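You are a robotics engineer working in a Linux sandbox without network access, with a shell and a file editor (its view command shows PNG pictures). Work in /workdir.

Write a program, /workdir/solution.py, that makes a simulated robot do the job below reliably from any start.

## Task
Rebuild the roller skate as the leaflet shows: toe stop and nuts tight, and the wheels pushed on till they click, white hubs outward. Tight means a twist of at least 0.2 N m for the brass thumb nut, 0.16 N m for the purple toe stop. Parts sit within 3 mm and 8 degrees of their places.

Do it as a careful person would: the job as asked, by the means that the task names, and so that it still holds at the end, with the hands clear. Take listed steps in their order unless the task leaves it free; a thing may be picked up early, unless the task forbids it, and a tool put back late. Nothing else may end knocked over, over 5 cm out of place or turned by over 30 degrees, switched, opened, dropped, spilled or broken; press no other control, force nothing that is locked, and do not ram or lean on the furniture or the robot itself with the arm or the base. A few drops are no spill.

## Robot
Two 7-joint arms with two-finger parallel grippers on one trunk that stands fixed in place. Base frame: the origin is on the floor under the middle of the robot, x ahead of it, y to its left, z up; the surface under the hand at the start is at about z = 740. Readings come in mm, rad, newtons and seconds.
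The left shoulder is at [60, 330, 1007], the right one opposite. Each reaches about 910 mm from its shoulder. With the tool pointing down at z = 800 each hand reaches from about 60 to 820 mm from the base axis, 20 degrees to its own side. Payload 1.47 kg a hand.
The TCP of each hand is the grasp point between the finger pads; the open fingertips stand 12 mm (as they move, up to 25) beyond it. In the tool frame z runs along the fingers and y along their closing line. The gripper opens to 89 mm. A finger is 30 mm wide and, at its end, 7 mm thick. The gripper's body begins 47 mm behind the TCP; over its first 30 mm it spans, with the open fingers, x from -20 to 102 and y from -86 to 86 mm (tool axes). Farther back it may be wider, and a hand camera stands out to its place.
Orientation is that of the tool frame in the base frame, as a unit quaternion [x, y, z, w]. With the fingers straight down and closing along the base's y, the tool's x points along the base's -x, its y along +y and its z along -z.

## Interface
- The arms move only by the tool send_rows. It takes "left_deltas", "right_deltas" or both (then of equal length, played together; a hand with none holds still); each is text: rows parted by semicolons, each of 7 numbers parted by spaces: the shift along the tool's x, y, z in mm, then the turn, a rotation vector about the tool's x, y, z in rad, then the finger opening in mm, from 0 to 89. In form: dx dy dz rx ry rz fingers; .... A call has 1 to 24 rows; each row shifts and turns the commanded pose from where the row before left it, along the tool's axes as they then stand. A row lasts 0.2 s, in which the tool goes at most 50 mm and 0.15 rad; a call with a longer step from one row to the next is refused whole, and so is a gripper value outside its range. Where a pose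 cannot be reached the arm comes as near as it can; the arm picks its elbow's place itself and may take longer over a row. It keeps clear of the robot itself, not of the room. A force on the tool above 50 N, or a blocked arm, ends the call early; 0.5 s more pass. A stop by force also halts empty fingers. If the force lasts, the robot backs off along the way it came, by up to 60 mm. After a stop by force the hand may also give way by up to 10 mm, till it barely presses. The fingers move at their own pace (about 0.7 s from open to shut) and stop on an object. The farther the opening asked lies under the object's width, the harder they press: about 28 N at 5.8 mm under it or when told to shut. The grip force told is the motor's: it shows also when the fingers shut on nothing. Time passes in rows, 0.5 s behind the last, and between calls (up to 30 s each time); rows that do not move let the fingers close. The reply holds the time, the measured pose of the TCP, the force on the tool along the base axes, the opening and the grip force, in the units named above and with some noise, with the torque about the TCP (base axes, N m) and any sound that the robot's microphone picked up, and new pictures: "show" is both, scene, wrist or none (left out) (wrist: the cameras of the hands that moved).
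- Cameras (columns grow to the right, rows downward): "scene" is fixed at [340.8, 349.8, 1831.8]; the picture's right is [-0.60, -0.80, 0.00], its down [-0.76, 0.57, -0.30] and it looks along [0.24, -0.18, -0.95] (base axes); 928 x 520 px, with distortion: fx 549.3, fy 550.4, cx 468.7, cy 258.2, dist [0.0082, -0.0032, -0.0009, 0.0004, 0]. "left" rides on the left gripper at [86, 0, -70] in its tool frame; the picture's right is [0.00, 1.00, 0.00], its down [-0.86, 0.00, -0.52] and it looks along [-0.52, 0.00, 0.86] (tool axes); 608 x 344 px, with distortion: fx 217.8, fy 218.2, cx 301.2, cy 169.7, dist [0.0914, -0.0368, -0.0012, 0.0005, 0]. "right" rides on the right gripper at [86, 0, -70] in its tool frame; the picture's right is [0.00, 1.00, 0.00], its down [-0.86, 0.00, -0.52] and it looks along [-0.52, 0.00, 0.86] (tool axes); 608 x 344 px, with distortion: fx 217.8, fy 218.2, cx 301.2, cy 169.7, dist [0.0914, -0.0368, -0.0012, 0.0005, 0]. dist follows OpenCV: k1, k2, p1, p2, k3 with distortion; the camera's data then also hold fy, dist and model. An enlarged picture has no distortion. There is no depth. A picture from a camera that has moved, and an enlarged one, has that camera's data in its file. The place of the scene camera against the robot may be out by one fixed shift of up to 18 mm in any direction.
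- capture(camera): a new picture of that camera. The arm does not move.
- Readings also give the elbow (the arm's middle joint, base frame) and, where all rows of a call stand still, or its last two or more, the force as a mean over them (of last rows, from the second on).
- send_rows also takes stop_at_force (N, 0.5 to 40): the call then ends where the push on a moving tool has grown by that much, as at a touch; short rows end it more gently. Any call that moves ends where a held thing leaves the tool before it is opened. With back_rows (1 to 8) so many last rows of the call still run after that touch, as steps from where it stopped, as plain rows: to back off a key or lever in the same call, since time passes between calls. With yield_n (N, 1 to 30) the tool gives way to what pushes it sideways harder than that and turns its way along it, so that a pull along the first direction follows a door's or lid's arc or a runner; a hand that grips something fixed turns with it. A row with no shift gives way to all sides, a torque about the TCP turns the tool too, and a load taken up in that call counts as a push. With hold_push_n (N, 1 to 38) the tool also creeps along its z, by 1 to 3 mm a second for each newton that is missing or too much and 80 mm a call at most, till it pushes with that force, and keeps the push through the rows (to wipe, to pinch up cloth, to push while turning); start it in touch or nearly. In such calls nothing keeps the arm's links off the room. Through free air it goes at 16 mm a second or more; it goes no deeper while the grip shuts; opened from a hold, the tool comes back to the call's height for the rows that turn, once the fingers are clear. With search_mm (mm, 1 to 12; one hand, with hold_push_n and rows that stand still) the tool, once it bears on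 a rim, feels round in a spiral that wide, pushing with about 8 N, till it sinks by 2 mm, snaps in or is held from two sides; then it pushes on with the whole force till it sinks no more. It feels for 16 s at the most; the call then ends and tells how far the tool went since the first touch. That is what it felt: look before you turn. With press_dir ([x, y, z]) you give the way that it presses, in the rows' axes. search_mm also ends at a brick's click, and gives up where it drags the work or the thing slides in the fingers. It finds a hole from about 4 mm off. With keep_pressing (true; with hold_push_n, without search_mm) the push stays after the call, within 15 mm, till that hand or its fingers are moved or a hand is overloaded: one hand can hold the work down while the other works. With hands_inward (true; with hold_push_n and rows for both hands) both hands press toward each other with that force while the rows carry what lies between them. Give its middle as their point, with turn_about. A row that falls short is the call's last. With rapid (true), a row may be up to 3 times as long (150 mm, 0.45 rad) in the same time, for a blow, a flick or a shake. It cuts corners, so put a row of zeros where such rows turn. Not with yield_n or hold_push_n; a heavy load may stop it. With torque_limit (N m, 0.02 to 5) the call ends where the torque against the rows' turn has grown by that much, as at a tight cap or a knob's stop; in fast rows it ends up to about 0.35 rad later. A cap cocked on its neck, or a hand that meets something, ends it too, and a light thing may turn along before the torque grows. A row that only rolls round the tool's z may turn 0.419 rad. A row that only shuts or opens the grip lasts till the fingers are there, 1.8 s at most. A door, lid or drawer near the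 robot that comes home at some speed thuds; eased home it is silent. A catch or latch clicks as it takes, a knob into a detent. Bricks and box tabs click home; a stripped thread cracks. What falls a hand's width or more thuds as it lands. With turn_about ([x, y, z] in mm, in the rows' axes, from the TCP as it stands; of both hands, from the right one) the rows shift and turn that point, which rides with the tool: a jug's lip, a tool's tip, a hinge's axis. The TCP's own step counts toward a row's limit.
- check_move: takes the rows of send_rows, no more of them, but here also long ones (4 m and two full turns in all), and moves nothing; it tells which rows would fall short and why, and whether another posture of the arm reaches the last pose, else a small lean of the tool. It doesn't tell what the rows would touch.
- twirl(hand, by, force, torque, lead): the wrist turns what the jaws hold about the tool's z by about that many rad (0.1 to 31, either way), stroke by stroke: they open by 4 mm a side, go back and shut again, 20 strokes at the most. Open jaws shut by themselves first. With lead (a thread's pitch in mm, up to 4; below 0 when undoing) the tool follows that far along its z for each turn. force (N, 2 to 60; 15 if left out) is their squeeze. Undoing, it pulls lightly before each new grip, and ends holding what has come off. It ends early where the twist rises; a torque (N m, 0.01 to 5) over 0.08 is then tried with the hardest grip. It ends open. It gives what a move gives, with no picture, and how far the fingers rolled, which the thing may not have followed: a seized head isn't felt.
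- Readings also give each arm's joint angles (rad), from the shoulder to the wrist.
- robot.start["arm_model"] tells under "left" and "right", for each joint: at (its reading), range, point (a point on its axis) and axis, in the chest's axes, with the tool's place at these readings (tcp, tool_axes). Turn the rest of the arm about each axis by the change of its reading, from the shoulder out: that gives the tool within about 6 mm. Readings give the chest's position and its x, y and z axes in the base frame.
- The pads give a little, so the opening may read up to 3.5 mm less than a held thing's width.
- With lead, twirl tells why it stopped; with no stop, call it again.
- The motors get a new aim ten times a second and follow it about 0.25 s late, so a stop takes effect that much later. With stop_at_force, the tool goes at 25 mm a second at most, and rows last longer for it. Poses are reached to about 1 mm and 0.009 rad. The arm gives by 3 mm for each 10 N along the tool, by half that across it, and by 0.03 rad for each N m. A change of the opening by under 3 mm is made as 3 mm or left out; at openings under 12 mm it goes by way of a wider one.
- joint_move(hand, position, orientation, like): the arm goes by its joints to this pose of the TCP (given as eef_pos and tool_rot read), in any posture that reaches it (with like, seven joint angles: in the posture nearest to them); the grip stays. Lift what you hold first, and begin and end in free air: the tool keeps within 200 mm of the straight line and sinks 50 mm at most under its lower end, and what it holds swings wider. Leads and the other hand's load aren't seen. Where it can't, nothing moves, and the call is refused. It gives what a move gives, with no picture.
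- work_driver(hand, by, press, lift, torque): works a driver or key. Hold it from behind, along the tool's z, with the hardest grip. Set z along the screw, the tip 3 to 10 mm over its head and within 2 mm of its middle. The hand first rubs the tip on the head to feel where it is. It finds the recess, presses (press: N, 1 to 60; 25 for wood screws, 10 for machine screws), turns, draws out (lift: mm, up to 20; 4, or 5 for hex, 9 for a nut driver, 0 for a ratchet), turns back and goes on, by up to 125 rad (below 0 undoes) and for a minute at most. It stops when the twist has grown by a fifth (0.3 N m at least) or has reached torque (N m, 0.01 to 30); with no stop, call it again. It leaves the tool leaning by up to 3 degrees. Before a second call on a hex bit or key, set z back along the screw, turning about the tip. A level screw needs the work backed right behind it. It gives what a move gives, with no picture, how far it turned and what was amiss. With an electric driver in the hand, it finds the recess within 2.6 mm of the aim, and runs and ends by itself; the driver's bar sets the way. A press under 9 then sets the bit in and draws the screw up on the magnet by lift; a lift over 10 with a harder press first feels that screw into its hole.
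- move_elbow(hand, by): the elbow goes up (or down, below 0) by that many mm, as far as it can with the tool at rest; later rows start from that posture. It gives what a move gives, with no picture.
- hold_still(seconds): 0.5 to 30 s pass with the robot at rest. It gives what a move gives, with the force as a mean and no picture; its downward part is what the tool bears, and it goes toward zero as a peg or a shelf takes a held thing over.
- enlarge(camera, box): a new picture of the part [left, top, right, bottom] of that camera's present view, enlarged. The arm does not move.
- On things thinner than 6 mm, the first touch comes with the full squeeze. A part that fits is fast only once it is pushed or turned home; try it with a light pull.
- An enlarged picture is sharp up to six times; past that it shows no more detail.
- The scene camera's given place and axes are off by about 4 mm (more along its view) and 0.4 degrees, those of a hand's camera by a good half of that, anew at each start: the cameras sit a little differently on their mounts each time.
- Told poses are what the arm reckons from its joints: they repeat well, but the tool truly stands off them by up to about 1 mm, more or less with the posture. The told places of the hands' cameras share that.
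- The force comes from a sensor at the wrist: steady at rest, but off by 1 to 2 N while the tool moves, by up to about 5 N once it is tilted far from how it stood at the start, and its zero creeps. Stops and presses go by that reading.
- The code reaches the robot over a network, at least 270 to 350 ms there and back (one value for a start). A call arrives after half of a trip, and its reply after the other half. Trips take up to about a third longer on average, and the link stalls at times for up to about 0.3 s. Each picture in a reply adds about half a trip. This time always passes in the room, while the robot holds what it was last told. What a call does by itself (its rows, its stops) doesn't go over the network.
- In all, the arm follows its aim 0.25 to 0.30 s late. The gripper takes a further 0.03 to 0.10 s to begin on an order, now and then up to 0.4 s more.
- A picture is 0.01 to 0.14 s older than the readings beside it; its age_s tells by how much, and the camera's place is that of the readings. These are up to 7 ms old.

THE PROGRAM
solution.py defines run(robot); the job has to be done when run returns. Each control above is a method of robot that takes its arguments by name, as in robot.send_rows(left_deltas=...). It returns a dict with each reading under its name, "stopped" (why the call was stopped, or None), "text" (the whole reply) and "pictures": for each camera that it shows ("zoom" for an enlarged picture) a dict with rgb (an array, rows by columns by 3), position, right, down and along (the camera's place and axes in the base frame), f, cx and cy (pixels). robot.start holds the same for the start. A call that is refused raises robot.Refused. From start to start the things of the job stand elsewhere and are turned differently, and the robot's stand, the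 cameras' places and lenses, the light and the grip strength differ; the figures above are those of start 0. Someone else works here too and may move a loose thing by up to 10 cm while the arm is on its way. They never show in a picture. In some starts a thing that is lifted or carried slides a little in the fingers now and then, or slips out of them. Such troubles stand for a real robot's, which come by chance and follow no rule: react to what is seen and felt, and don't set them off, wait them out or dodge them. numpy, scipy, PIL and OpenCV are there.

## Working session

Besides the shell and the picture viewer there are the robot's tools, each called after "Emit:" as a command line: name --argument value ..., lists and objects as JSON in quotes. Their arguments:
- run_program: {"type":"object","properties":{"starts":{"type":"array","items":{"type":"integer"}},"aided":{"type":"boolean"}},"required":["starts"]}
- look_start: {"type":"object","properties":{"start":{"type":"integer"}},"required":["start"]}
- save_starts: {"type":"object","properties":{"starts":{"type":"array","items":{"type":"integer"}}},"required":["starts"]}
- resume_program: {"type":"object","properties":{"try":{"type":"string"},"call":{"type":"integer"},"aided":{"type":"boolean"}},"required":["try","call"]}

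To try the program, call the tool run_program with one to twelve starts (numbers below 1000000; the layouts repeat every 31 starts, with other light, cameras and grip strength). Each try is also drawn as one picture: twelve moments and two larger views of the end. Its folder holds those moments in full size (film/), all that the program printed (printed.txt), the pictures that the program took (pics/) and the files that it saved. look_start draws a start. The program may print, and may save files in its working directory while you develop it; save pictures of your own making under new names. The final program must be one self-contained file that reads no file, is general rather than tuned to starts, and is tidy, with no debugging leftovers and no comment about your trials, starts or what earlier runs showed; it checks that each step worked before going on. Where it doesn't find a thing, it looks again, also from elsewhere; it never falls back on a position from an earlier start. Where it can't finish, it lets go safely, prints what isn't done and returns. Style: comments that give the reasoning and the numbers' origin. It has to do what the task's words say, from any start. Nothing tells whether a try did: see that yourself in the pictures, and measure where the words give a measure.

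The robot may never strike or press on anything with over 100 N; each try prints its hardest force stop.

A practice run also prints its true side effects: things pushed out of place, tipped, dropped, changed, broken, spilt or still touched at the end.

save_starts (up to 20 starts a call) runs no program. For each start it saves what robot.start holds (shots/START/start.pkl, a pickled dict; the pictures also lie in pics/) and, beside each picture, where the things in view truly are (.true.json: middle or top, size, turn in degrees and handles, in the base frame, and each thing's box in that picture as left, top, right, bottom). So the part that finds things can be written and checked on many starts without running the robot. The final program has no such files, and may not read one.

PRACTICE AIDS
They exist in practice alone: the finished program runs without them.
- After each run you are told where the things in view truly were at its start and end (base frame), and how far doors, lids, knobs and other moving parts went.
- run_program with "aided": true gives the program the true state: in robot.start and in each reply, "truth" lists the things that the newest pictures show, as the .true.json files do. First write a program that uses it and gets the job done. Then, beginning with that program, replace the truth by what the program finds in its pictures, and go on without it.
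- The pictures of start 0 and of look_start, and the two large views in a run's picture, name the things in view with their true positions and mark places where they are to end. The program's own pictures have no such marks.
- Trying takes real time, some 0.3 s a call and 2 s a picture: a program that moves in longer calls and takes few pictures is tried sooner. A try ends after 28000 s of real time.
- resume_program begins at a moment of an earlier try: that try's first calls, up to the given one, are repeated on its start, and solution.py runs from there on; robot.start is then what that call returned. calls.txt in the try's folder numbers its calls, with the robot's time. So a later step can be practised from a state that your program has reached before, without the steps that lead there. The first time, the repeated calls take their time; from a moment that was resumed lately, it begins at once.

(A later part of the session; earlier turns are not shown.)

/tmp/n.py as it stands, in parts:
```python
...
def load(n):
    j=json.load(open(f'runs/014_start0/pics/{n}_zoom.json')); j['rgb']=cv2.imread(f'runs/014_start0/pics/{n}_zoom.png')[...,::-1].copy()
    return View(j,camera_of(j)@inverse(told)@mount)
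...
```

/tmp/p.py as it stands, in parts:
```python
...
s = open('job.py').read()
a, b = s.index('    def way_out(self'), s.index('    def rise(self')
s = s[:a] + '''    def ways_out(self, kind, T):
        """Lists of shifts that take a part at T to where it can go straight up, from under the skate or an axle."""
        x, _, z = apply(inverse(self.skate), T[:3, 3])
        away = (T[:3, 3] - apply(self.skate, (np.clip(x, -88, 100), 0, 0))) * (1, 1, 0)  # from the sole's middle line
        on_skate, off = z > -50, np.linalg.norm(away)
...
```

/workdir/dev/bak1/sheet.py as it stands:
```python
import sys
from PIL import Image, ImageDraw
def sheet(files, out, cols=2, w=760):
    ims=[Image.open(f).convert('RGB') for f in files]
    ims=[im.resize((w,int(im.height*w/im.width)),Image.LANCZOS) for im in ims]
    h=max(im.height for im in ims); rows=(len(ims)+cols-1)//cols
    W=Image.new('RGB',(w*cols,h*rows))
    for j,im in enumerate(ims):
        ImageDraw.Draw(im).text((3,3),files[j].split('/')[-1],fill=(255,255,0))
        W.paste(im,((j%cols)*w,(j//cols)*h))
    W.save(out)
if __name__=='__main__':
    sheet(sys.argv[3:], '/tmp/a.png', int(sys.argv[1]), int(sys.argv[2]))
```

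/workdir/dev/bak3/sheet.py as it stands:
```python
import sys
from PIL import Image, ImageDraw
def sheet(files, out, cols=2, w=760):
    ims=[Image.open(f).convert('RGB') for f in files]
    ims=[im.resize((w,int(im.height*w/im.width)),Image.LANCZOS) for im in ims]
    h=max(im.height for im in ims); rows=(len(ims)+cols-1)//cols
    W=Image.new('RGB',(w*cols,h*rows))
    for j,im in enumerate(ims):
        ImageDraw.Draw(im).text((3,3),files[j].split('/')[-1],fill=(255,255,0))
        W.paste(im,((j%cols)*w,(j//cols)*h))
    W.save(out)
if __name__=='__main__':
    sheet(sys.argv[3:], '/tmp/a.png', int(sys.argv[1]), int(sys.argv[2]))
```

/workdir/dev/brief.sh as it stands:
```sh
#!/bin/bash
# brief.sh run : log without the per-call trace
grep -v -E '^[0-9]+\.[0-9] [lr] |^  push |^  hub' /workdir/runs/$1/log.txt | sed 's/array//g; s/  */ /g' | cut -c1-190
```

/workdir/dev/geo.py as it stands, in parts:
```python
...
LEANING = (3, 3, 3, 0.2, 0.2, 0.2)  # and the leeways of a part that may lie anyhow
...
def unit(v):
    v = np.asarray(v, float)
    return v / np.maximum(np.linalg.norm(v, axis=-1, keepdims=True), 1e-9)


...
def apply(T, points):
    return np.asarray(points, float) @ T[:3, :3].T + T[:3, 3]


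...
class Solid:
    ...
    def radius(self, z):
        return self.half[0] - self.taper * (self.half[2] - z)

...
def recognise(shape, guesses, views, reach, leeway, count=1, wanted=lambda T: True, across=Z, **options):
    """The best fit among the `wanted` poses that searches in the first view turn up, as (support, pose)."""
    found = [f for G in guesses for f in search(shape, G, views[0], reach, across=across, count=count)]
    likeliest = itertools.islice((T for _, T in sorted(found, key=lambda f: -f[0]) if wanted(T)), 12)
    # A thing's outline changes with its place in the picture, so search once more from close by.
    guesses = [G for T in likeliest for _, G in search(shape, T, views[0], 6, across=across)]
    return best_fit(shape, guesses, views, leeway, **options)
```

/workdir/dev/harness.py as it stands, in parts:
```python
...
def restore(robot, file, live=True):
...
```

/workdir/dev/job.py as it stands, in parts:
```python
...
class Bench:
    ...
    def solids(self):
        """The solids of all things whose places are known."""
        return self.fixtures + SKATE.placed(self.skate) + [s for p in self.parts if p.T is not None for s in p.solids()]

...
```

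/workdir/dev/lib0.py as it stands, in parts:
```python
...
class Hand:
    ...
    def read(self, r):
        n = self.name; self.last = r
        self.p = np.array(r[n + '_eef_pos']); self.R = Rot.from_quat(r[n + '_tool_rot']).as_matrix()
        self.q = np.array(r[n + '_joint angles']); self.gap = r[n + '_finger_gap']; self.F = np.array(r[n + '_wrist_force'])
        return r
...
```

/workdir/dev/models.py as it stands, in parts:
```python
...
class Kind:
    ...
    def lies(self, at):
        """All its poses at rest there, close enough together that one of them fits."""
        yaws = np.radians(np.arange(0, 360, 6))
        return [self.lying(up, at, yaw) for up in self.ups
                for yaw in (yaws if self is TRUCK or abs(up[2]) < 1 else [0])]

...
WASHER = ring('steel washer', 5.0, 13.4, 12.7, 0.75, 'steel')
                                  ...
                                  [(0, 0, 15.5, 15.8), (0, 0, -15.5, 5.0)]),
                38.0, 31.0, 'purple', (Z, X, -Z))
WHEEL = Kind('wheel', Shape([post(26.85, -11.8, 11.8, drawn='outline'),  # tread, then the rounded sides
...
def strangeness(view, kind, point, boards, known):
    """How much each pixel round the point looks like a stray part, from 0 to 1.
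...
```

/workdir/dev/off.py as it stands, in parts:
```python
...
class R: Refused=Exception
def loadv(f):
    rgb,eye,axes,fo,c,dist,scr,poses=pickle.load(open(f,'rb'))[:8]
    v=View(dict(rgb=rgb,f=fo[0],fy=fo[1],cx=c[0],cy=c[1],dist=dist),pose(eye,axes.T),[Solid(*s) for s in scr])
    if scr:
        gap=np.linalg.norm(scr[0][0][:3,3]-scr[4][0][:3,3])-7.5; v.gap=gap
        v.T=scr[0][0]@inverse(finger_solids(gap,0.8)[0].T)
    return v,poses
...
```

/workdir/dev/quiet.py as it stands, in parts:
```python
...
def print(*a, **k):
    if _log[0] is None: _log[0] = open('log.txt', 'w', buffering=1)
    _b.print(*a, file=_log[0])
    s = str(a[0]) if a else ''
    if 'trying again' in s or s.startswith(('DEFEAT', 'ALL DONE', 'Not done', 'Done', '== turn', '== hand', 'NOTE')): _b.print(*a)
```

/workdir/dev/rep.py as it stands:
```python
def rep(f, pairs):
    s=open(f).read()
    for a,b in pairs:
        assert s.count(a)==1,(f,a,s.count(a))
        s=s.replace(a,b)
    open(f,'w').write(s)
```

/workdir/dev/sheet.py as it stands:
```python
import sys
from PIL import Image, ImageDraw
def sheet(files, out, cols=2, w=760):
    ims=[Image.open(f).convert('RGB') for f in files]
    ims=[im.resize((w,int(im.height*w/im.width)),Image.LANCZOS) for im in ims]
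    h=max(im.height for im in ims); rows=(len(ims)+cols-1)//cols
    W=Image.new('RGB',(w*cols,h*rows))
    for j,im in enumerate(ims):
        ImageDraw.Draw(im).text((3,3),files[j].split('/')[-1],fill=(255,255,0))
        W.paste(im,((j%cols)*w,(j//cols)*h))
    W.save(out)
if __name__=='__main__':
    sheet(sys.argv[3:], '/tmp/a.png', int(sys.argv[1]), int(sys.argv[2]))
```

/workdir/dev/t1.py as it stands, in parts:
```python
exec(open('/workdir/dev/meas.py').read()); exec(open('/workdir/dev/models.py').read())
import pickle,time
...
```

View /workdir/runs/062_start102/film.png

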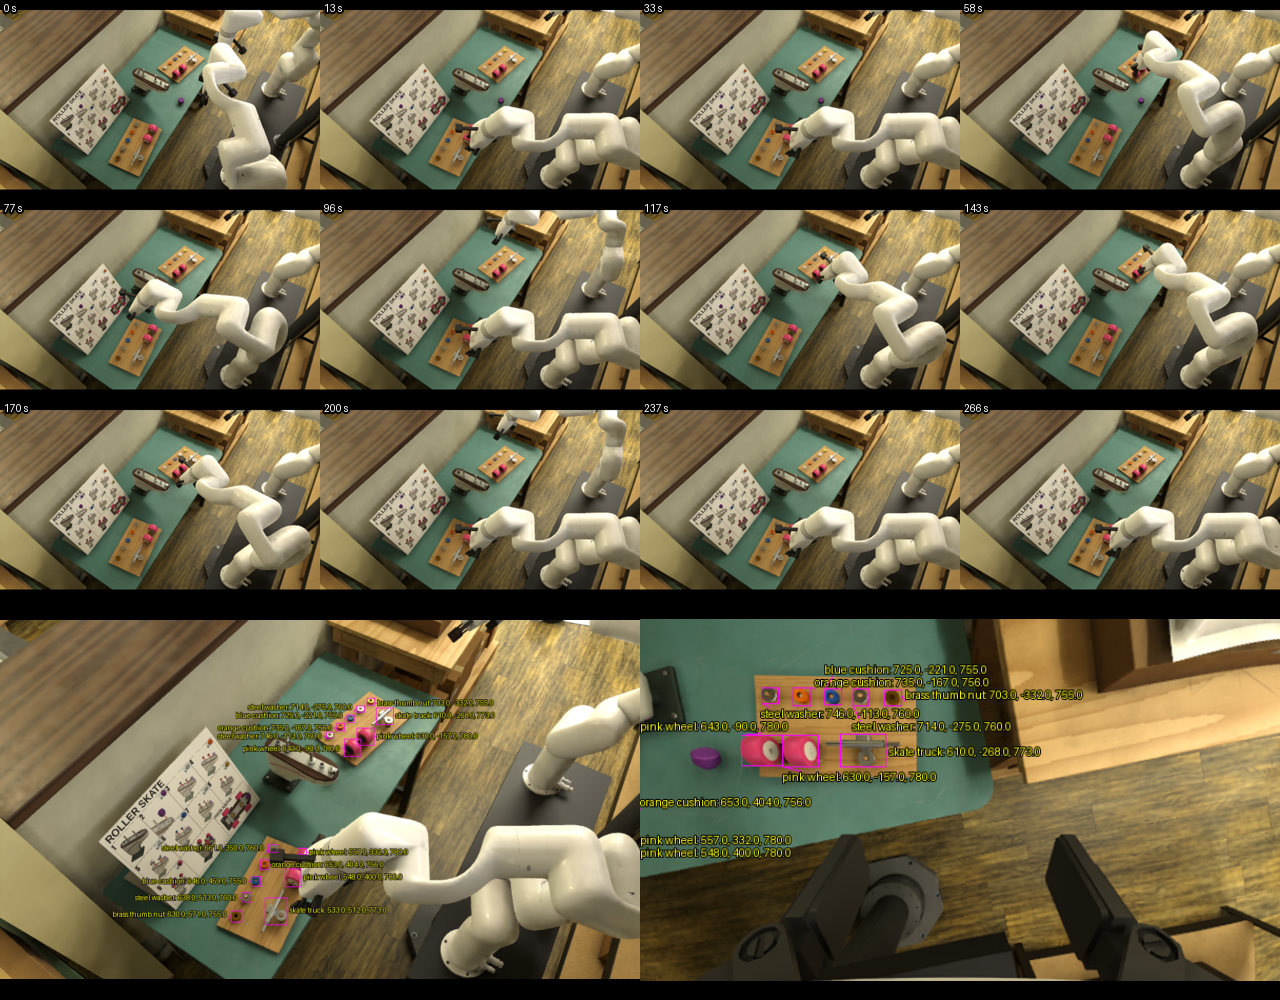

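```bash
cd /workdir/dev; sed -n 1,379p geo.py
```

```text
import collections
import contextlib
import functools
import itertools
import math
import operator

import cv2
import numpy as np
from scipy.optimize import linear_sum_assignment
from scipy.spatial import cKDTree
from scipy.spatial.transform import Rotation

X, Y, Z = np.eye(3)
rad = math.radians
first = operator.itemgetter(0)
FIXED = 1e-4  # the leeway of a shift or turn that a fit must leave alone
LEANING = (3, 3, 3, 0.2, 0.2, 0.2)  # and the leeways of a part that may lie anyhow


# ---------------------------------------------------------------- geometry
# A pose is a 4 x 4 matrix; lengths are mm, angles rad.

def unit(v):
    v = np.asarray(v, float)
    return v / np.maximum(np.linalg.norm(v, axis=-1, keepdims=True), 1e-9)


def spin(rotvec):
    return cv2.Rodrigues(np.asarray(rotvec, float))[0]


def rotvec_of(R):
    return Rotation.from_matrix(R).as_rotvec()


def pose(p=(0, 0, 0), R=None):
    T = np.eye(4)
    T[:3, 3] = p
    if R is not None:
        T[:3, :3] = R
    return T


def inverse(T):
    return pose(-T[:3, :3].T @ T[:3, 3], T[:3, :3].T)


def apply(T, points):
    return np.asarray(points, float) @ T[:3, :3].T + T[:3, 3]


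def shifted(T, by):
    return pose(T[:3, 3] + by, T[:3, :3])


def turned(T, rotvec, about):
    """The pose T after a turn about an axis through the point `about`."""
    R = spin(rotvec)
    return pose(about + R @ (T[:3, 3] - about), R @ T[:3, :3])


def frame(axis):
    """Some rotation whose z is `axis`."""
    z = unit(axis)
    y = unit(np.cross(z, X if abs(z[0]) < 0.9 else -Z))
    return np.c_[np.cross(y, z), y, z]


def bearing(v):
    return math.atan2(v[1], v[0])


class Solid:
    """A box, or a cylinder along its own z, by its pose and half sizes.

    A cylinder may have a `bore` of some radius, or a `taper` by which it narrows downward (mm a mm).
    Both count in pictures, not for distances. `drawn` tells whether it shows edges: True, False or 'outline'.
    """

    def __init__(self, T, half, is_round, drawn=True, taper=0.0, bore=0.0):
        self.T, self.half, self.is_round = T, np.array(half, float), is_round
        self.drawn, self.taper, self.bore = drawn, taper, bore

    def moved(self, T):
        return Solid(T @ self.T, self.half, self.is_round, self.drawn, self.taper, self.bore)

    def radius(self, z):
        return self.half[0] - self.taper * (self.half[2] - z)

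    def local(self, points):
        return (points - self.T[:3, 3]) @ self.T[:3, :3]

    def distance(self, points):
        q = np.abs(self.local(points))
        if self.is_round:
            q = np.stack([np.hypot(q[..., 0], q[..., 1]), q[..., 2]], -1) - self.half[1:]
        else:
            q = q - self.half
        return np.linalg.norm(np.maximum(q, 0), axis=-1) + np.minimum(q.max(-1), 0)

    def hides(self, eye, points):
        """Which points it hides; it is shrunk a little so as not to hide its own outline."""
        o, d, half = self.local(eye), self.local(points) - self.local(eye), self.half - 0.15
        d[np.abs(d) < 1e-9] = 1e-9
        a, b = (-half - o) / d, (half - o) / d
        enter, leave = np.minimum(a, b).max(1), np.maximum(a, b).min(1)
        if self.is_round:
            dd = d[:, 0] ** 2 + d[:, 1] ** 2
            mid = -(d[:, :2] @ o[:2]) / dd
            chord = np.sqrt(np.maximum(mid ** 2 - (o[:2] @ o[:2] - half[0] ** 2) / dd, 0))
            enter, leave = np.maximum(enter, mid - chord), np.minimum(leave, mid + chord)
        hit = (enter < leave) & (enter < 1) & (leave > 0)
        if self.taper or self.bore:
            x, y, z = (o + np.linspace(enter, np.minimum(leave, 1), 9 if self.taper else 2)[..., None] * d).T
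            out = np.hypot(x, y)
            hit &= (out < self.radius(z) - 0.15 if self.taper else out > self.bore + 0.15).any(1)
        return hit

    def edges(self, eye, step):
        """Its rims and outline as seen from `eye`: a list of (points, tangents)."""
        c, R, h = self.T[:3, 3], self.T[:3, :3], self.half
        if self.is_round:
            ends = [(c + z * R[:, 2], self.radius(z)) for z in (-h[2], h[2])]
            found = [circle(end, R, radius, step) for end, radius in ends]
            e = self.local(eye)
            if self.drawn == 'outline':  # a rounded rim shows only where the surface turns away
                points, tangents = found[int(e[2] > 0)]
                away = (np.cross(tangents, R[:, 2]) * (eye - points)).sum(1) < 0
                found[int(e[2] > 0)] = points[away], tangents[away]
            cosine = self.radius(e[2]) / max(math.hypot(e[0], e[1]), 1e-9)
            if abs(cosine) < 0.95:
                for a in (bearing(e) - math.acos(cosine), bearing(e) + math.acos(cosine)):
                    out = R[:, 0] * math.cos(a) + R[:, 1] * math.sin(a)
                    found.append(line(*(end + radius * out for end, radius in ends), step))
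            return found
        arms = (R * h).T
        return [line(mid - arms[i], mid + arms[i], step) for i in range(3)
                for mid in (c + s * arms[i - 1] + t * arms[i - 2] for s in (-1, 1) for t in (-1, 1))]


def rod(radius, start, end, drawn=True):
    start, end = np.array(start, float), np.array(end, float)
    return Solid(pose((start + end) / 2, frame(end - start)),
                 [radius, radius, np.linalg.norm(end - start) / 2], True, drawn)


def post(radius, z0, z1, x=0.0, y=0.0, drawn=True, **options):
    return Solid(pose((x, y, (z0 + z1) / 2)), [radius, radius, (z1 - z0) / 2], True, drawn, **options)


def box(xs, ys, zs, drawn=True):
    spans = np.array([xs, ys, zs], float)
    return Solid(pose(spans.mean(1)), np.abs(spans[:, 1] - spans[:, 0]) / 2, False, drawn)


def circle(centre, R, radius, step):
    a = np.linspace(0, 2 * math.pi, max(12, int(2 * math.pi * radius / step)), endpoint=False)[:, None]
    return (centre + radius * (np.cos(a) * R[:, 0] + np.sin(a) * R[:, 1]),
            np.cos(a) * R[:, 1] - np.sin(a) * R[:, 0])


def line(a, b, step):
    n = max(1, int(np.linalg.norm(b - a) / step))
    return a + (np.arange(n)[:, None] + 0.5) / n * (b - a), np.tile(unit(b - a), (n, 1))


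def skin(solids, step):
    """Points spread over the surfaces of solids, their edges included."""
    points = []
    for s in solids:
        axes = [np.linspace(-h, h, max(2, math.ceil(2 * h / step) + 1)) for h in s.half]
        grid = np.stack(np.meshgrid(*axes), -1).reshape(-1, 3)
        grid = grid[(np.abs(grid) > s.half - 1e-6).any(1)]
        if s.is_round:  # squeeze the square section into a round one
            grid[:, :2] = unit(grid[:, :2]) * np.abs(grid[:, :2]).max(1, keepdims=True)
        points.append(apply(s.T, grid))
    return np.concatenate(points)


class Shape:
    """A thing's solids, and level circles (x, y, z, radius) on them: holes, hubs, chamfers."""

    def __init__(self, solids, circles=()):
        self.solids, self.circles = list(solids), list(circles)

    def placed(self, T):
        return [s.moved(T) for s in self.solids]

    def edges(self, T, eye, step, screens=()):
        """Points and tangents of the edges that `eye` sees with the thing at T, past the solids `screens`."""
        solids = self.placed(T)
        found = [e for s in solids if s.drawn for e in s.edges(eye, step)]
        found += [circle(apply(T, c[:3]), T[:3, :3], c[3], step) for c in self.circles]
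        points, tangents = (np.concatenate(part) for part in zip(*found))
        seen = np.ones(len(points), bool)
        for s in solids + list(screens):
            seen &= ~s.hides(eye, points)
        return points[seen], tangents[seen]


# ---------------------------------------------------------------- pictures

def camera_of(picture):
    """The told pose of a picture's camera: x to the right, y down, z along the view."""
    return pose(picture['position'], spin(rotvec_of(np.c_[picture['right'], picture['down'], picture['along']])))


class View:
    """A picture with its camera; `screens` are solids known to stand in it (the fingers)."""

    def __init__(self, picture, camera=None, screens=()):
        camera = camera_of(picture) if camera is None else camera
        self.rgb, self.eye, self.axes = np.asarray(picture['rgb']), camera[:3, 3], camera[:3, :3].T
        self.f = np.array([picture['f'], picture.get('fy', picture['f'])])
        self.centre = np.array([picture['cx'], picture['cy']])
        self.dist = np.array(picture.get('dist', np.zeros(5)), float)
        self.size = np.array(self.rgb.shape[1::-1])
        self.screens = list(screens)

    def project(self, points):
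        v = (np.asarray(points, float) - self.eye) @ self.axes.T
        depth = np.maximum(v[..., 2], 1.0)
        x, y = v[..., 0] / depth, v[..., 1] / depth
        k1, k2, p1, p2, _ = self.dist
        r2 = np.minimum(x * x + y * y, 3.0)  # the lens model folds back beyond the picture's corners
        k = 1 + k1 * r2 + k2 * r2 * r2
        u = np.stack([x * k + 2 * p1 * x * y + p2 * (r2 + 2 * x * x),
                      y * k + 2 * p2 * x * y + p1 * (r2 + 2 * y * y)], -1)
        return u * self.f + self.centre

    def inside(self, uv, margin=1):
        return ((uv >= margin) & (uv <= self.size - 1 - margin)).all(-1)

    def ray(self, uv):
        aim = (np.asarray(uv, float) - self.centre) / self.f
        v = aim.copy()
        for _ in range(12):  # undo the distortion by iteration
            d = np.concatenate([v, np.ones(v.shape[:-1] + (1,))], -1) @ self.axes
            v = v + aim - (self.project(self.eye + 100 * d) - self.centre) / self.f
        return unit(d)

    def on_level(self, uv, z):
        d = self.ray(uv)
        return self.eye + d * (z - self.eye[2]) / np.minimum(d[..., 2:], -1e-3)

    def pixel_size(self, point):
        return max((point - self.eye) @ self.axes[2], 20.0) / self.f[0]

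    def slopes(self):
        """Each colour's slope along columns and rows, in units of the picture's own grain."""
        image = cv2.GaussianBlur(np.log(self.rgb.astype(np.float32) + 30), (0, 0), 0.9)
        gx, gy = cv2.Sobel(image, -1, 1, 0), cv2.Sobel(image, -1, 0, 1)
        grain = np.float32(np.clip(np.percentile(np.sqrt((gx ** 2 + gy ** 2).sum(2)), 35), 0.03, 0.09))
        return gx / grain, gy / grain

    def directions(self):
        """The direction of the edge at each pixel, as a vector at twice its angle: an edge has no front or back."""
        gx, gy = self.slopes
        xx, yy, xy = (gx * gx).sum(2), (gy * gy).sum(2), (gx * gy).sum(2)
        return cv2.GaussianBlur(np.dstack([xx - yy, 2 * xy]) / (xx + yy + 4)[..., None], (0, 0), 1.2)

    def outline(self, shape, T, screens=(), spacing=3.0):
        """The shape's visible edges: their points in space and in the picture, and their normals there."""
        step = spacing * self.pixel_size(T[:3, 3])
        points, tangents = shape.edges(T, self.eye, step, self.screens + list(screens))
        uv = self.project(points)
        along = unit(self.project(points + 0.05 * tangents) - uv)
        return points, uv, np.c_[-along[:, 1], along[:, 0]]

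    def edge_peaks(self, uv, normals, reach):
        """Where edges cross each normal within `reach` pixels, and how clear they are (0 to 1)."""
        offsets = np.arange(-reach - 1, reach + 1.1, 0.5)
        at = (uv[:, None] + offsets[:, None] * normals[:, None]).astype(np.float32)
        gx, gy = (cv2.remap(g, at[..., 0], at[..., 1], cv2.INTER_LINEAR) for g in self.slopes)
        nx, ny = normals[:, 0, None, None], normals[:, 1, None, None]
        across = np.linalg.norm(gx * nx + gy * ny, axis=2)
        lengthwise = np.linalg.norm(gx * ny - gy * nx, axis=2)
        before, here, after = across[:, :-4], across[:, 2:-2], across[:, 4:]
        peak = (here >= across[:, 1:-3]) & (here > across[:, 3:-1])
        between = np.clip((after - before) / np.maximum(2 * (2 * here - before - after), 1e-6), -0.5, 0.5)
        excess = np.maximum(here - 1.5 * lengthwise[:, 2:-2] - 0.7, 0)
        return offsets[2:-2] + between, peak * excess / (excess + 1.5)


def edge_misfits(view, shape, T, screens, reach):
    """For each edge point of the shape, the likeliest edge of the picture within `reach` pixels.

    Returns the points, their normals, the edges' offsets, how clear they are, and each point's share:
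    points that fall together in the picture count as one, so that no pose gains by lining up its rims.
    """
    points, uv, normals = view.outline(shape, T, screens)
    keep = view.inside(uv, 3)
    points, uv, normals = points[keep], uv[keep], normals[keep]
    if not len(points):
        return points, normals, np.zeros(0), np.zeros(0), np.zeros(0)
    offsets, clear = view.edge_peaks(uv, normals, math.ceil(reach))
    weights = clear * np.exp(-2 * (offsets / reach) ** 2)
    best = np.arange(len(uv)), weights.argmax(1)
    shares = 1 / cKDTree(uv).query_ball_point(uv, 2.4, return_length=True)
    return points, normals, offsets[best], weights[best], shares


def fit(shape, guess, views, leeway, screens=(), pull=8.0, axes=None):
    """Pulls the shape's edges onto those of the pictures and returns its pose.

    leeway: how far the guess may be off, as three shifts and three turns along `axes` (else the base's).
    pull: from how many pixels away an edge draws at first.
    """
    basis = np.kron(np.eye(2), np.eye(3) if axes is None else axes)
    stiffness = basis @ np.diag(1 / np.square(leeway)) @ basis.T
    T = guess
    for reach in np.r_[np.geomspace(pull, 2.5, 6), 2.5, 2.5]:
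        lhs = stiffness.copy()
        rhs = -stiffness @ np.r_[T[:3, 3] - guess[:3, 3], rotvec_of(T[:3, :3] @ guess[:3, :3].T)]
        for view in views:
            points, normals, offsets, weights, shares = edge_misfits(view, shape, T, screens, reach)
            uv = view.project(points)
            push = np.stack([((view.project(points + 0.01 * a) - uv) * normals).sum(1) / 0.01 for a in (X, Y, Z)], 1)
            J = np.c_[push, np.cross(points - T[:3, 3], push)]
            weights = weights * shares / 8  # neighbouring points share their errors
            lhs += J.T @ (J * weights[:, None])
            rhs += J.T @ (weights * offsets)
        step = np.linalg.solve(lhs, rhs)
        T = shifted(turned(T, step[3:], T[:3, 3]), step[:3])
    return T


def best_fit(shape, guesses, views, leeway, screens=(), **options):
    """The best of the fits from several guesses, as (support, pose). Support is 0 for no edge in place, 1 for all."""
    best, most = (0.0, None), -np.inf
    for guess in guesses:
        T = fit(shape, guess, views, leeway, screens, **options)
        weights, shares = np.concatenate([edge_misfits(view, shape, T, screens, 2.5)[3:] for view in views], 1)
        evidence = (weights - 0.25) @ shares  # the sum, so that a pose gains nothing by showing fewer edges
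        if evidence > most:
            best, most = (float(weights @ shares / max(shares.sum(), 40)), T), evidence
    return best


def search(shape, guess, view, reach, screens=(), across=Z, count=1):
    """Slides the shape's outline over the picture, up to `reach` mm; returns the best (score, pose) pairs.

    The poses are shifted in the plane whose normal is `across`. Edges score by their direction alone,
    so that clutter averages out and faint steel edges count like strong ones.
    """
    _, uv, normals = view.outline(shape, guess, screens, 2.0)
    if len(uv) < 12:
        return []
    span = int(min(reach / view.pixel_size(guess[:3, 3]), 400)) + 1
    low = np.floor(uv.min(0)).astype(int)
    size = np.ceil(uv.max(0)).astype(int) - low + 1
    if size.max() > 1500:
        return []
    template = np.zeros((size[1], size[0], 2), np.float32)
    cells = np.rint(uv - low).astype(int)
    np.add.at(template, (cells[:, 1], cells[:, 0]),
              np.c_[normals[:, 0] ** 2 - normals[:, 1] ** 2, 2 * normals[:, 0] * normals[:, 1]] / len(uv))
    move = np.float32([[1, 0, span - low[0]], [0, 1, span - low[1]]])
    scores = cv2.matchTemplate(cv2.warpAffine(view.directions, move, tuple(int(n) for n in size + 2 * span)),
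                               template, cv2.TM_CCORR)
    found, middle = [], view.project(guess[:3, 3])
    for _ in range(count):
        _, score, _, at = cv2.minMaxLoc(scores)
        d = view.ray(middle + at - span)
        found.append((score, pose(view.eye + d * ((guess[:3, 3] - view.eye) @ across) / (d @ across), guess[:3, :3])))
        cv2.circle(scores, at, max(3, int(3 / view.pixel_size(guess[:3, 3]))), -1.0, -1)
    return found


def recognise(shape, guesses, views, reach, leeway, count=1, wanted=lambda T: True, across=Z, **options):
    """The best fit among the `wanted` poses that searches in the first view turn up, as (support, pose)."""
    found = [f for G in guesses for f in search(shape, G, views[0], reach, across=across, count=count)]
    likeliest = itertools.islice((T for _, T in sorted(found, key=lambda f: -f[0]) if wanted(T)), 12)
    # A thing's outline changes with its place in the picture, so search once more from close by.
    guesses = [G for T in likeliest for _, G in search(shape, T, views[0], 6, across=across)]
    return best_fit(shape, guesses, views, leeway, **options)
```

```bash
cd /workdir/dev; ls ../runs/062_start102/f*stray2* | head -4; python3 sheet.py 2 600 $(ls ../runs/062_start102/f*stray2* | sed -n 3,6p); cat off.py
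```

```text
../runs/062_start102/f009_stray2_toe_stop.jpg
../runs/062_start102/f010_stray2_toe_stop.jpg
../runs/062_start102/f030_stray2_toe_stop.jpg
../runs/062_start102/f031_stray2_toe_stop.jpg
import sys,glob,json,re,time
from PIL import Image
src=''.join(open(f'/workdir/dev/{n}.py').read() for n in 'geo models arm plan job dbg stub harness'.split()); exec(src)
m=open('/workdir/dev/meas.py').read(); exec(m[m.index('def pic'):m.index('def tool_axes')]); exec(m[m.index('def pfit'):])
class R: Refused=Exception
def loadv(f):
    rgb,eye,axes,fo,c,dist,scr,poses=pickle.load(open(f,'rb'))[:8]
    v=View(dict(rgb=rgb,f=fo[0],fy=fo[1],cx=c[0],cy=c[1],dist=dist),pose(eye,axes.T),[Solid(*s) for s in scr])
    if scr:
        gap=np.linalg.norm(scr[0][0][:3,3]-scr[4][0][:3,3])-7.5; v.gap=gap
        v.T=scr[0][0]@inverse(finger_solids(gap,0.8)[0].T)
    return v,poses
def kind_of(f):
    return [k for k in KINDS.values() if k.name.replace(' ','_') in f][0]
```

View /tmp/a.png

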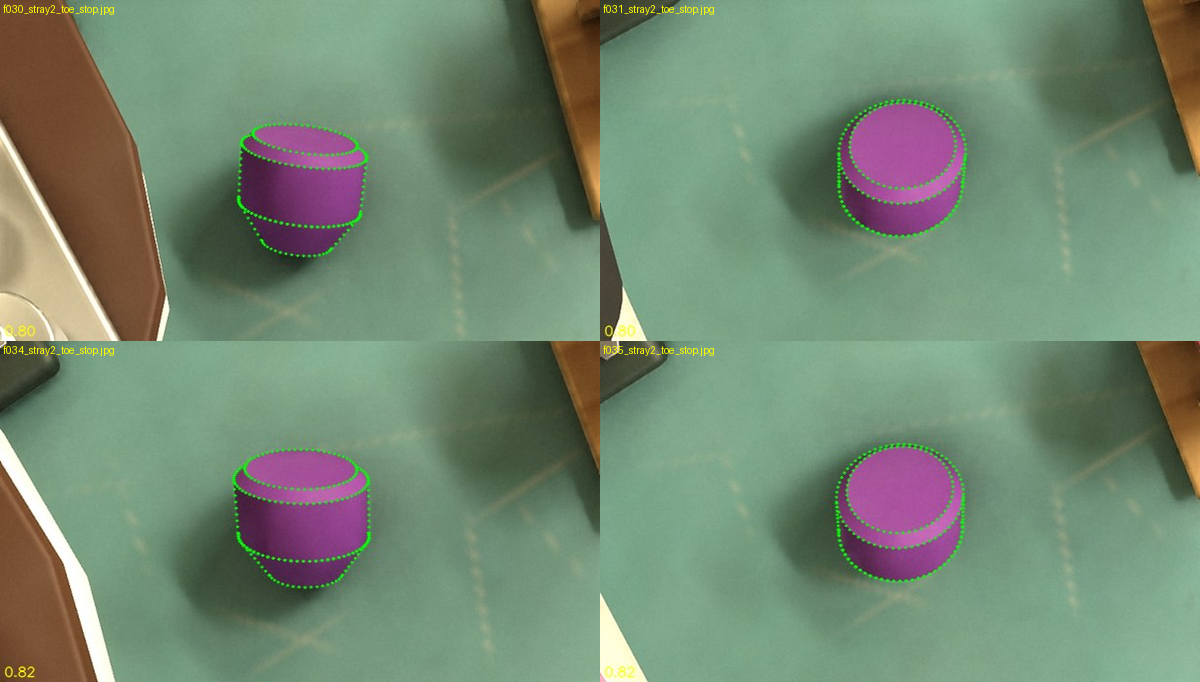

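```bash
cd /workdir/dev; cat > /tmp/ed.py <<'EOF'
from rep import rep
rep('geo.py', [
("""            grid[:, :2] = unit(grid[:, :2]) * np.abs(grid[:, :2]).max(1, keepdims=True)
""", """            out = np.abs(grid[:, :2]).max(1, keepdims=True) / s.half[0]
            grid[:, :2] = unit(grid[:, :2]) * out * s.radius(grid[:, 2:])
"""),
("""    Both count in pictures, not for distances. `drawn`""", """    Neither counts for distances to it. `drawn`"""),
])
rep('models.py', [
("""                38.0, 31.0, 'purple', (Z, X, -Z))""", """                38.0, 31.0, 'purple', (Z, X, -Z, (1, 0, 0.7)))  # it can also rest on its cone"""),
])
EOF
PYTHONPATH=. python3 /tmp/ed.py; ./brief.sh 062_start112 | sed -n '/NOTE dropped/,$p' | head -70; ls ../runs/062_start112/ck* | tail -30 | tr '\n' ' '; python3 sheet.py 2 600 $(ls ../runs/062_start112/f*wide_steel* | head -2) $(ls ../runs/062_start112/f*stray_steel* | head -4)
```

```text
NOTE dropped upper front steel washer [-11. 12. 0.]
CHECKPOINT 251
 wide steel washer [ 586.01 -427.36 902.99] [[556.0, -398.0, 948.0], [529.0, -371.0, 904.0], [586.0, -427.0, 903.0], [643.0, -484.0, 903.0]]
 wide steel washer [ 545.79 -386.36 755. ] []
 wide steel washer [ 665.04 -376.19 755. ] [[725.0, -414.0, 742.0], [729.0, -391.0, 742.0], [737.0, -433.0, 742.0], [749.0, -410.0, 742.0], [793.0, -370.0, 742.0], [817.0, -340.0, 742.0]]
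 stray 0.71 [ 731.76 -390.8 742.56] [-0.99 0.02 0.17]
 two looks 0.39 [ 738.61 -377.47 740.93] [ 1. -0. 0.] leaning 0.57 [ 741.34 -378.89 742.96] [-0.96 0.02 0.29]
 air -10.2
 room -10.2 False
 stray 0.72 [ 731.75 -390.7 742.92] [-0.99 0.02 0.17]
 two looks 0.36 [ 737.52 -379.82 739.19] [ 1. 0. -0.] leaning 0.61 [ 743.15 -376.84 740.69] [-0.96 0.02 0.27]
 air -12.5
 room -12.5 False
 stray 0.65 [ 722.33 -405.34 742.48] [-0.99 0.02 0.17]
 two looks 0.41 [ 734.56 -383.23 744.99] [ 1. 0. -0.] leaning 0.42 [ 727.58 -397.18 744.08] [-0.99 0.02 0.16]
 air -8.2
 room -8.2 False
 stray 0.43 [ 756.32 -407.38 742.56] [-0.22 -0.13 0.97]
 two looks 0.3 [ 749.75 -393.83 762.12] [1. 0. 0.] leaning 0.39 [ 747.99 -394.41 759.86] [-0.97 0.02 0.25]
 air 6.7
 room 0.0 False
 wide steel washer [ 536.06 -506.01 755. ] []
 wide steel washer [ 530.25 -242.28 755. ] [[381.0, -246.0, 742.0], [397.0, -227.0, 742.0], [405.0, -251.0, 742.0], [417.0, -125.0, 742.0], [415.0, -174.0, 742.0], [417.0, -149.0, 742.0]]
 stray 0.32 [ 390.83 -218.65 742.86] [-0.96 -0. 0.26]
 stray 0.32 [ 391.18 -218.26 742.74] [-0.96 -0. 0.28]
 stray 0.33 [ 397.92 -236.88 742.43] [-0.82 -0.02 0.56]
 two looks 0.33 [ 384.27 -222.3 734.15] [1. 0. 0.] leaning 0.27 [ 391.23 -227.11 735.23] [-0.96 0.02 0.27]
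 air -19.0
 room -19.0 False
 stray 0.52 [ 418.57 -140.76 742.46] [-0.97 -0. 0.25]
 two looks 0.2 [ 432.43 -161.66 777.76] [ 1. -0. 0.] leaning 0.26 [ 428.63 -153.68 777.54] [-0.97 -0. 0.24]
 air 24.4
 room 24.4 False
 wide steel washer [ 401.27 -372.1 755. ] [[286.0, -349.0, 742.0], [279.0, -326.0, 742.0], [272.0, -369.0, 742.0], [303.0, -332.0, 742.0], [331.0, -256.0, 742.0], [247.0, -397.0, 742.0]]
 stray 0.39 [ 273.74 -350.56 742.58] [-0.94 0.01 0.35]
 two looks 0.29 [ 261.31 -357.61 724.73] [ 1. 0. -0.] leaning 0.31 [ 255.15 -360.65 725.06] [-0.95 0.01 0.32]
 air -28.4
 room -28.4 False
 stray 0.36 [ 274.93 -350.92 742.73] [-0.94 0.01 0.35]
 two looks 0.28 [ 279.88 -356.93 734.08] [ 1. 0. -0.] leaning 0.24 [ 272.32 -349.78 732.4 ] [-0.94 -0. 0.33]
 air -19.1
 room -19.1 False
 stray 0.28 [ 296.85 -339.25 742.19] [-0.81 0.04 0.59]
 wide steel washer [ 799.83 -510.1 755. ] [[729.0, -416.0, 742.0], [742.0, -436.0, 742.0], [737.0, -393.0, 742.0], [849.0, -569.0, 742.0], [866.0, -553.0, 742.0], [832.0, -586.0, 742.0]]
 stray 0.46 [ 746.62 -395.49 742.47] [-0.83 -0.04 0.55]
 two looks 0.29 [ 747.66 -405.03 780.59] [ 1. -0. -0.] leaning 0.34 [ 746.92 -404.52 779.22] [-0.84 -0.01 0.54]
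 air 27.4
 room 27.4 False
 stray 0.32 [ 739.51 -442.37 742.77] [-0.98 0.01 0.2 ]
 stray 0.45 [ 746.85 -395.38 742.59] [-0.83 -0.05 0.55]
 two looks 0.29 [ 747.8 -404.91 780.24] [1. 0. 0.] leaning 0.35 [ 747.13 -404.45 779.17] [-0.84 -0. 0.54]
 air 27.2
 room 27.2 True
 wide steel washer [ 670.85 -639.92 755. ] [[695.0, -729.0, 742.0], [744.0, -680.0, 742.0], [727.0, -697.0, 742.0], [678.0, -746.0, 742.0], [708.0, -710.0, 742.0], [760.0, -663.0, 742.0]]
 stray 0.27 [ 720.98 -717.38 742.43] [-0.97 -0. 0.23]
 stray 0.29 [ 761.1 -677.43 742.4 ] [-0.97 0.01 0.25]
 stray 0.3 [ 759.05 -678.65 742.89] [-0.97 -0. 0.26]
 stray 0.3 [ 755.68 -682.37 742.56] [-0.97 0. 0.24]
 wide steel washer [ 794.01 -246.37 755. ] [[861.0, -265.0, 742.0], [814.0, -318.0, 742.0], [801.0, -358.0, 742.0], [778.0, -391.0, 742.0], [875.0, -380.0, 742.0], [732.0, -383.0, 742.0]]
 stray 0.39 [ 809.45 -326.65 744.74] [-0.16 0.02 0.99]
 two looks 0.32 [ 807.36 -323.24 763.15] [ 0. -0. 1.] leaning 0.34 [ 807.56 -323.68 763.8 ] [-0.25 -0.16 0.96]
 air 20.6
 room 20.6 True
 wide steel washer [ 407.08 -635.84 755. ] []
 wide steel washer [ 659.22 -112.46 755. ] [[511.0, -119.0, 742.0], [534.0, -109.0, 742.0], [538.0, -191.0, 742.0], [525.0, -87.0, 742.0]]
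 stray 0.35 [ 499.6 -105.1 742.61] [-0.96 0.02 0.27]
 two looks 0.29 [ 501.86 -112.77 755.02] [ 1. -0. -0.] leaning 0.3 [ 490.61 -119.13 754.13] [-0.96 0.07 0.28]
 air 1.9
 room 0.0 False
 stray 0.32 [ 501.29 -102.58 742.77] [-0.96 0.02 0.28]
../runs/062_start112/ck100.pkl ../runs/062_start112/ck115.pkl ../runs/062_start112/ck130.pkl ../runs/062_start112/ck144.pkl ../runs/062_start112/ck158.pkl ../runs/062_start112/ck175.pkl ../runs/062_start112/ck194.pkl ../runs/062_start112/ck210.pkl ../runs/062_start112/ck226.pkl ../runs/062_start112/ck23.pkl ../runs/062_start112/ck242.pkl ../runs/062_start112/ck251.pkl 
```

View /tmp/a.png

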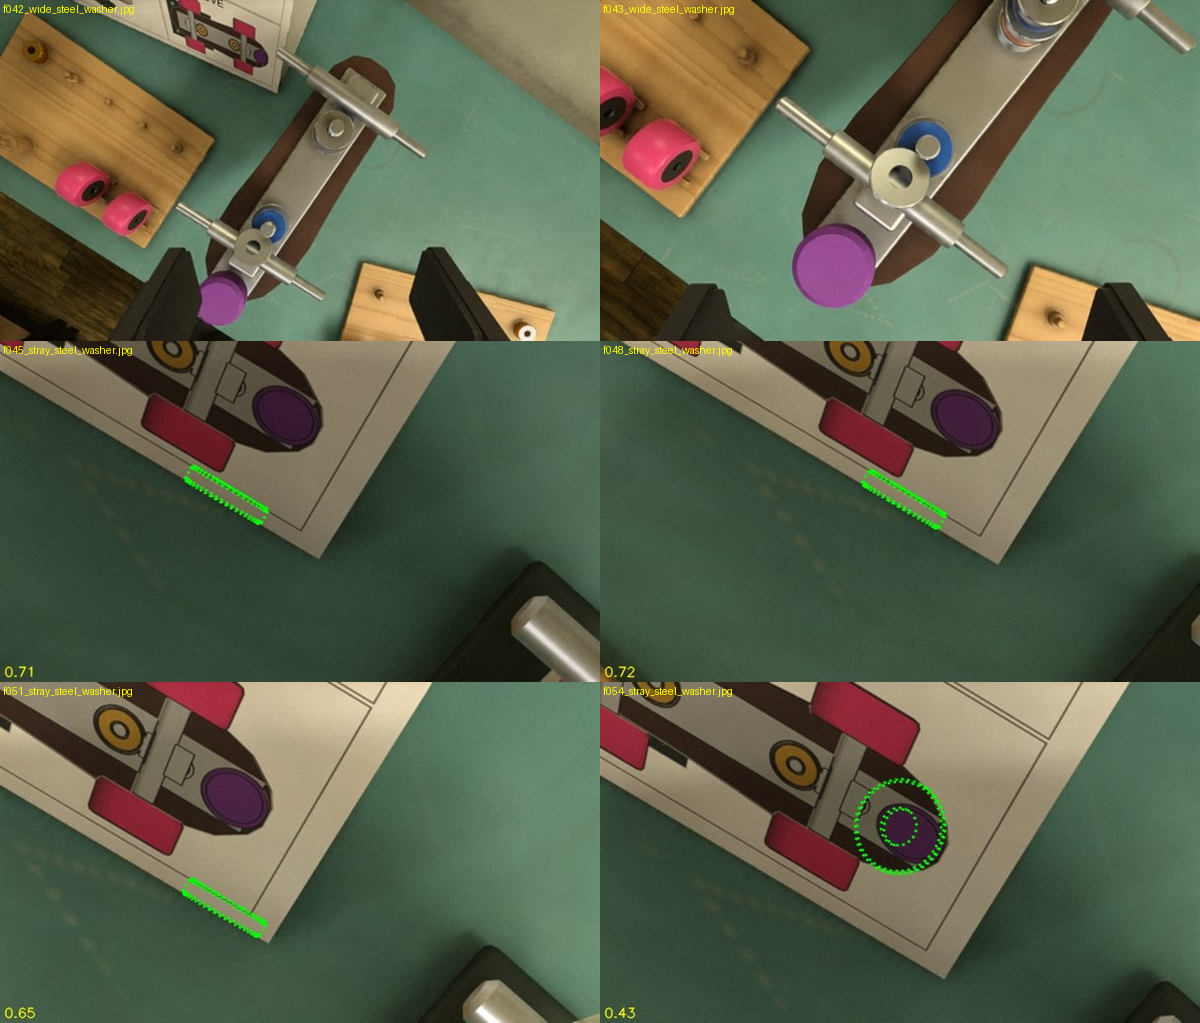

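```bash
cd /workdir/dev; cat > t59.py <<'EOF'
exec(open('/workdir/dev/off.py').read())
run='/workdir/runs/062_start112/'
st=pickle.load(open(run+'ck251.pkl','rb'))
r=R(); r.start=st['start']
job=restore(r,run+'ck251.pkl',live=False)
wide,_=loadv(run+'v042_wide_steel_washer.pkl')
known=[s for p in job.parts if p.T is not None and not p.slot for s in p.solids()]
s=strangeness(wide,WASHER,job.skate[:3,3],job.boards,known)
im=np.r_[wide.rgb, np.dstack([s*255]*3).astype(np.uint8)]
Image.fromarray(im).resize((im.shape[1]*3//2,im.shape[0]*3//2)).save('/tmp/a.png')
for h in (-2,20,38,45):
    for x in (-80,0,80):
        sc,T=recognise(WASHER.shape,WASHER.lies(apply(job.skate,(x,0,h)))[:1],[wide],50,LEANING,3)
        print(h,x,round(sc,2),T[:3,3],T[2,:3])
EOF
python3 t59.py
```

```text
-2 -80 0.37 [ 550.03 -393.04  903.85] [-0.02  0.02  1.  ]
-2 0 0.46 [ 624.98 -465.42  903.45] [ 0.01 -0.    1.  ]
-2 80 0.47 [ 625.15 -465.22  903.37] [ 0.01 -0.    1.  ]
20 -80 0.58 [ 553.58 -394.9   926.03] [-0.02  0.03  1.  ]
20 0 0.58 [ 553.53 -394.87  925.91] [-0.02  0.03  1.  ]
20 80 0.54 [ 619.23 -460.73  926.04] [ 0.04 -0.02  1.  ]
38 -80 0.57 [ 556.12 -396.76  943.12] [0.04 0.03 1.  ]
38 0 0.58 [ 556.07 -396.73  943.01] [0.04 0.04 1.  ]
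38 80 0.56 [ 616.59 -457.81  943.5 ] [-0.02  0.03  1.  ]
45 -80 0.51 [ 556.86 -397.72  949.85] [0.04 0.01 1.  ]
45 0 0.57 [ 615.33 -456.89  950.45] [-0.06  0.04  1.  ]
45 80 0.58 [ 615.27 -456.95  950.44] [-0.06  0.04  1.  ]
```

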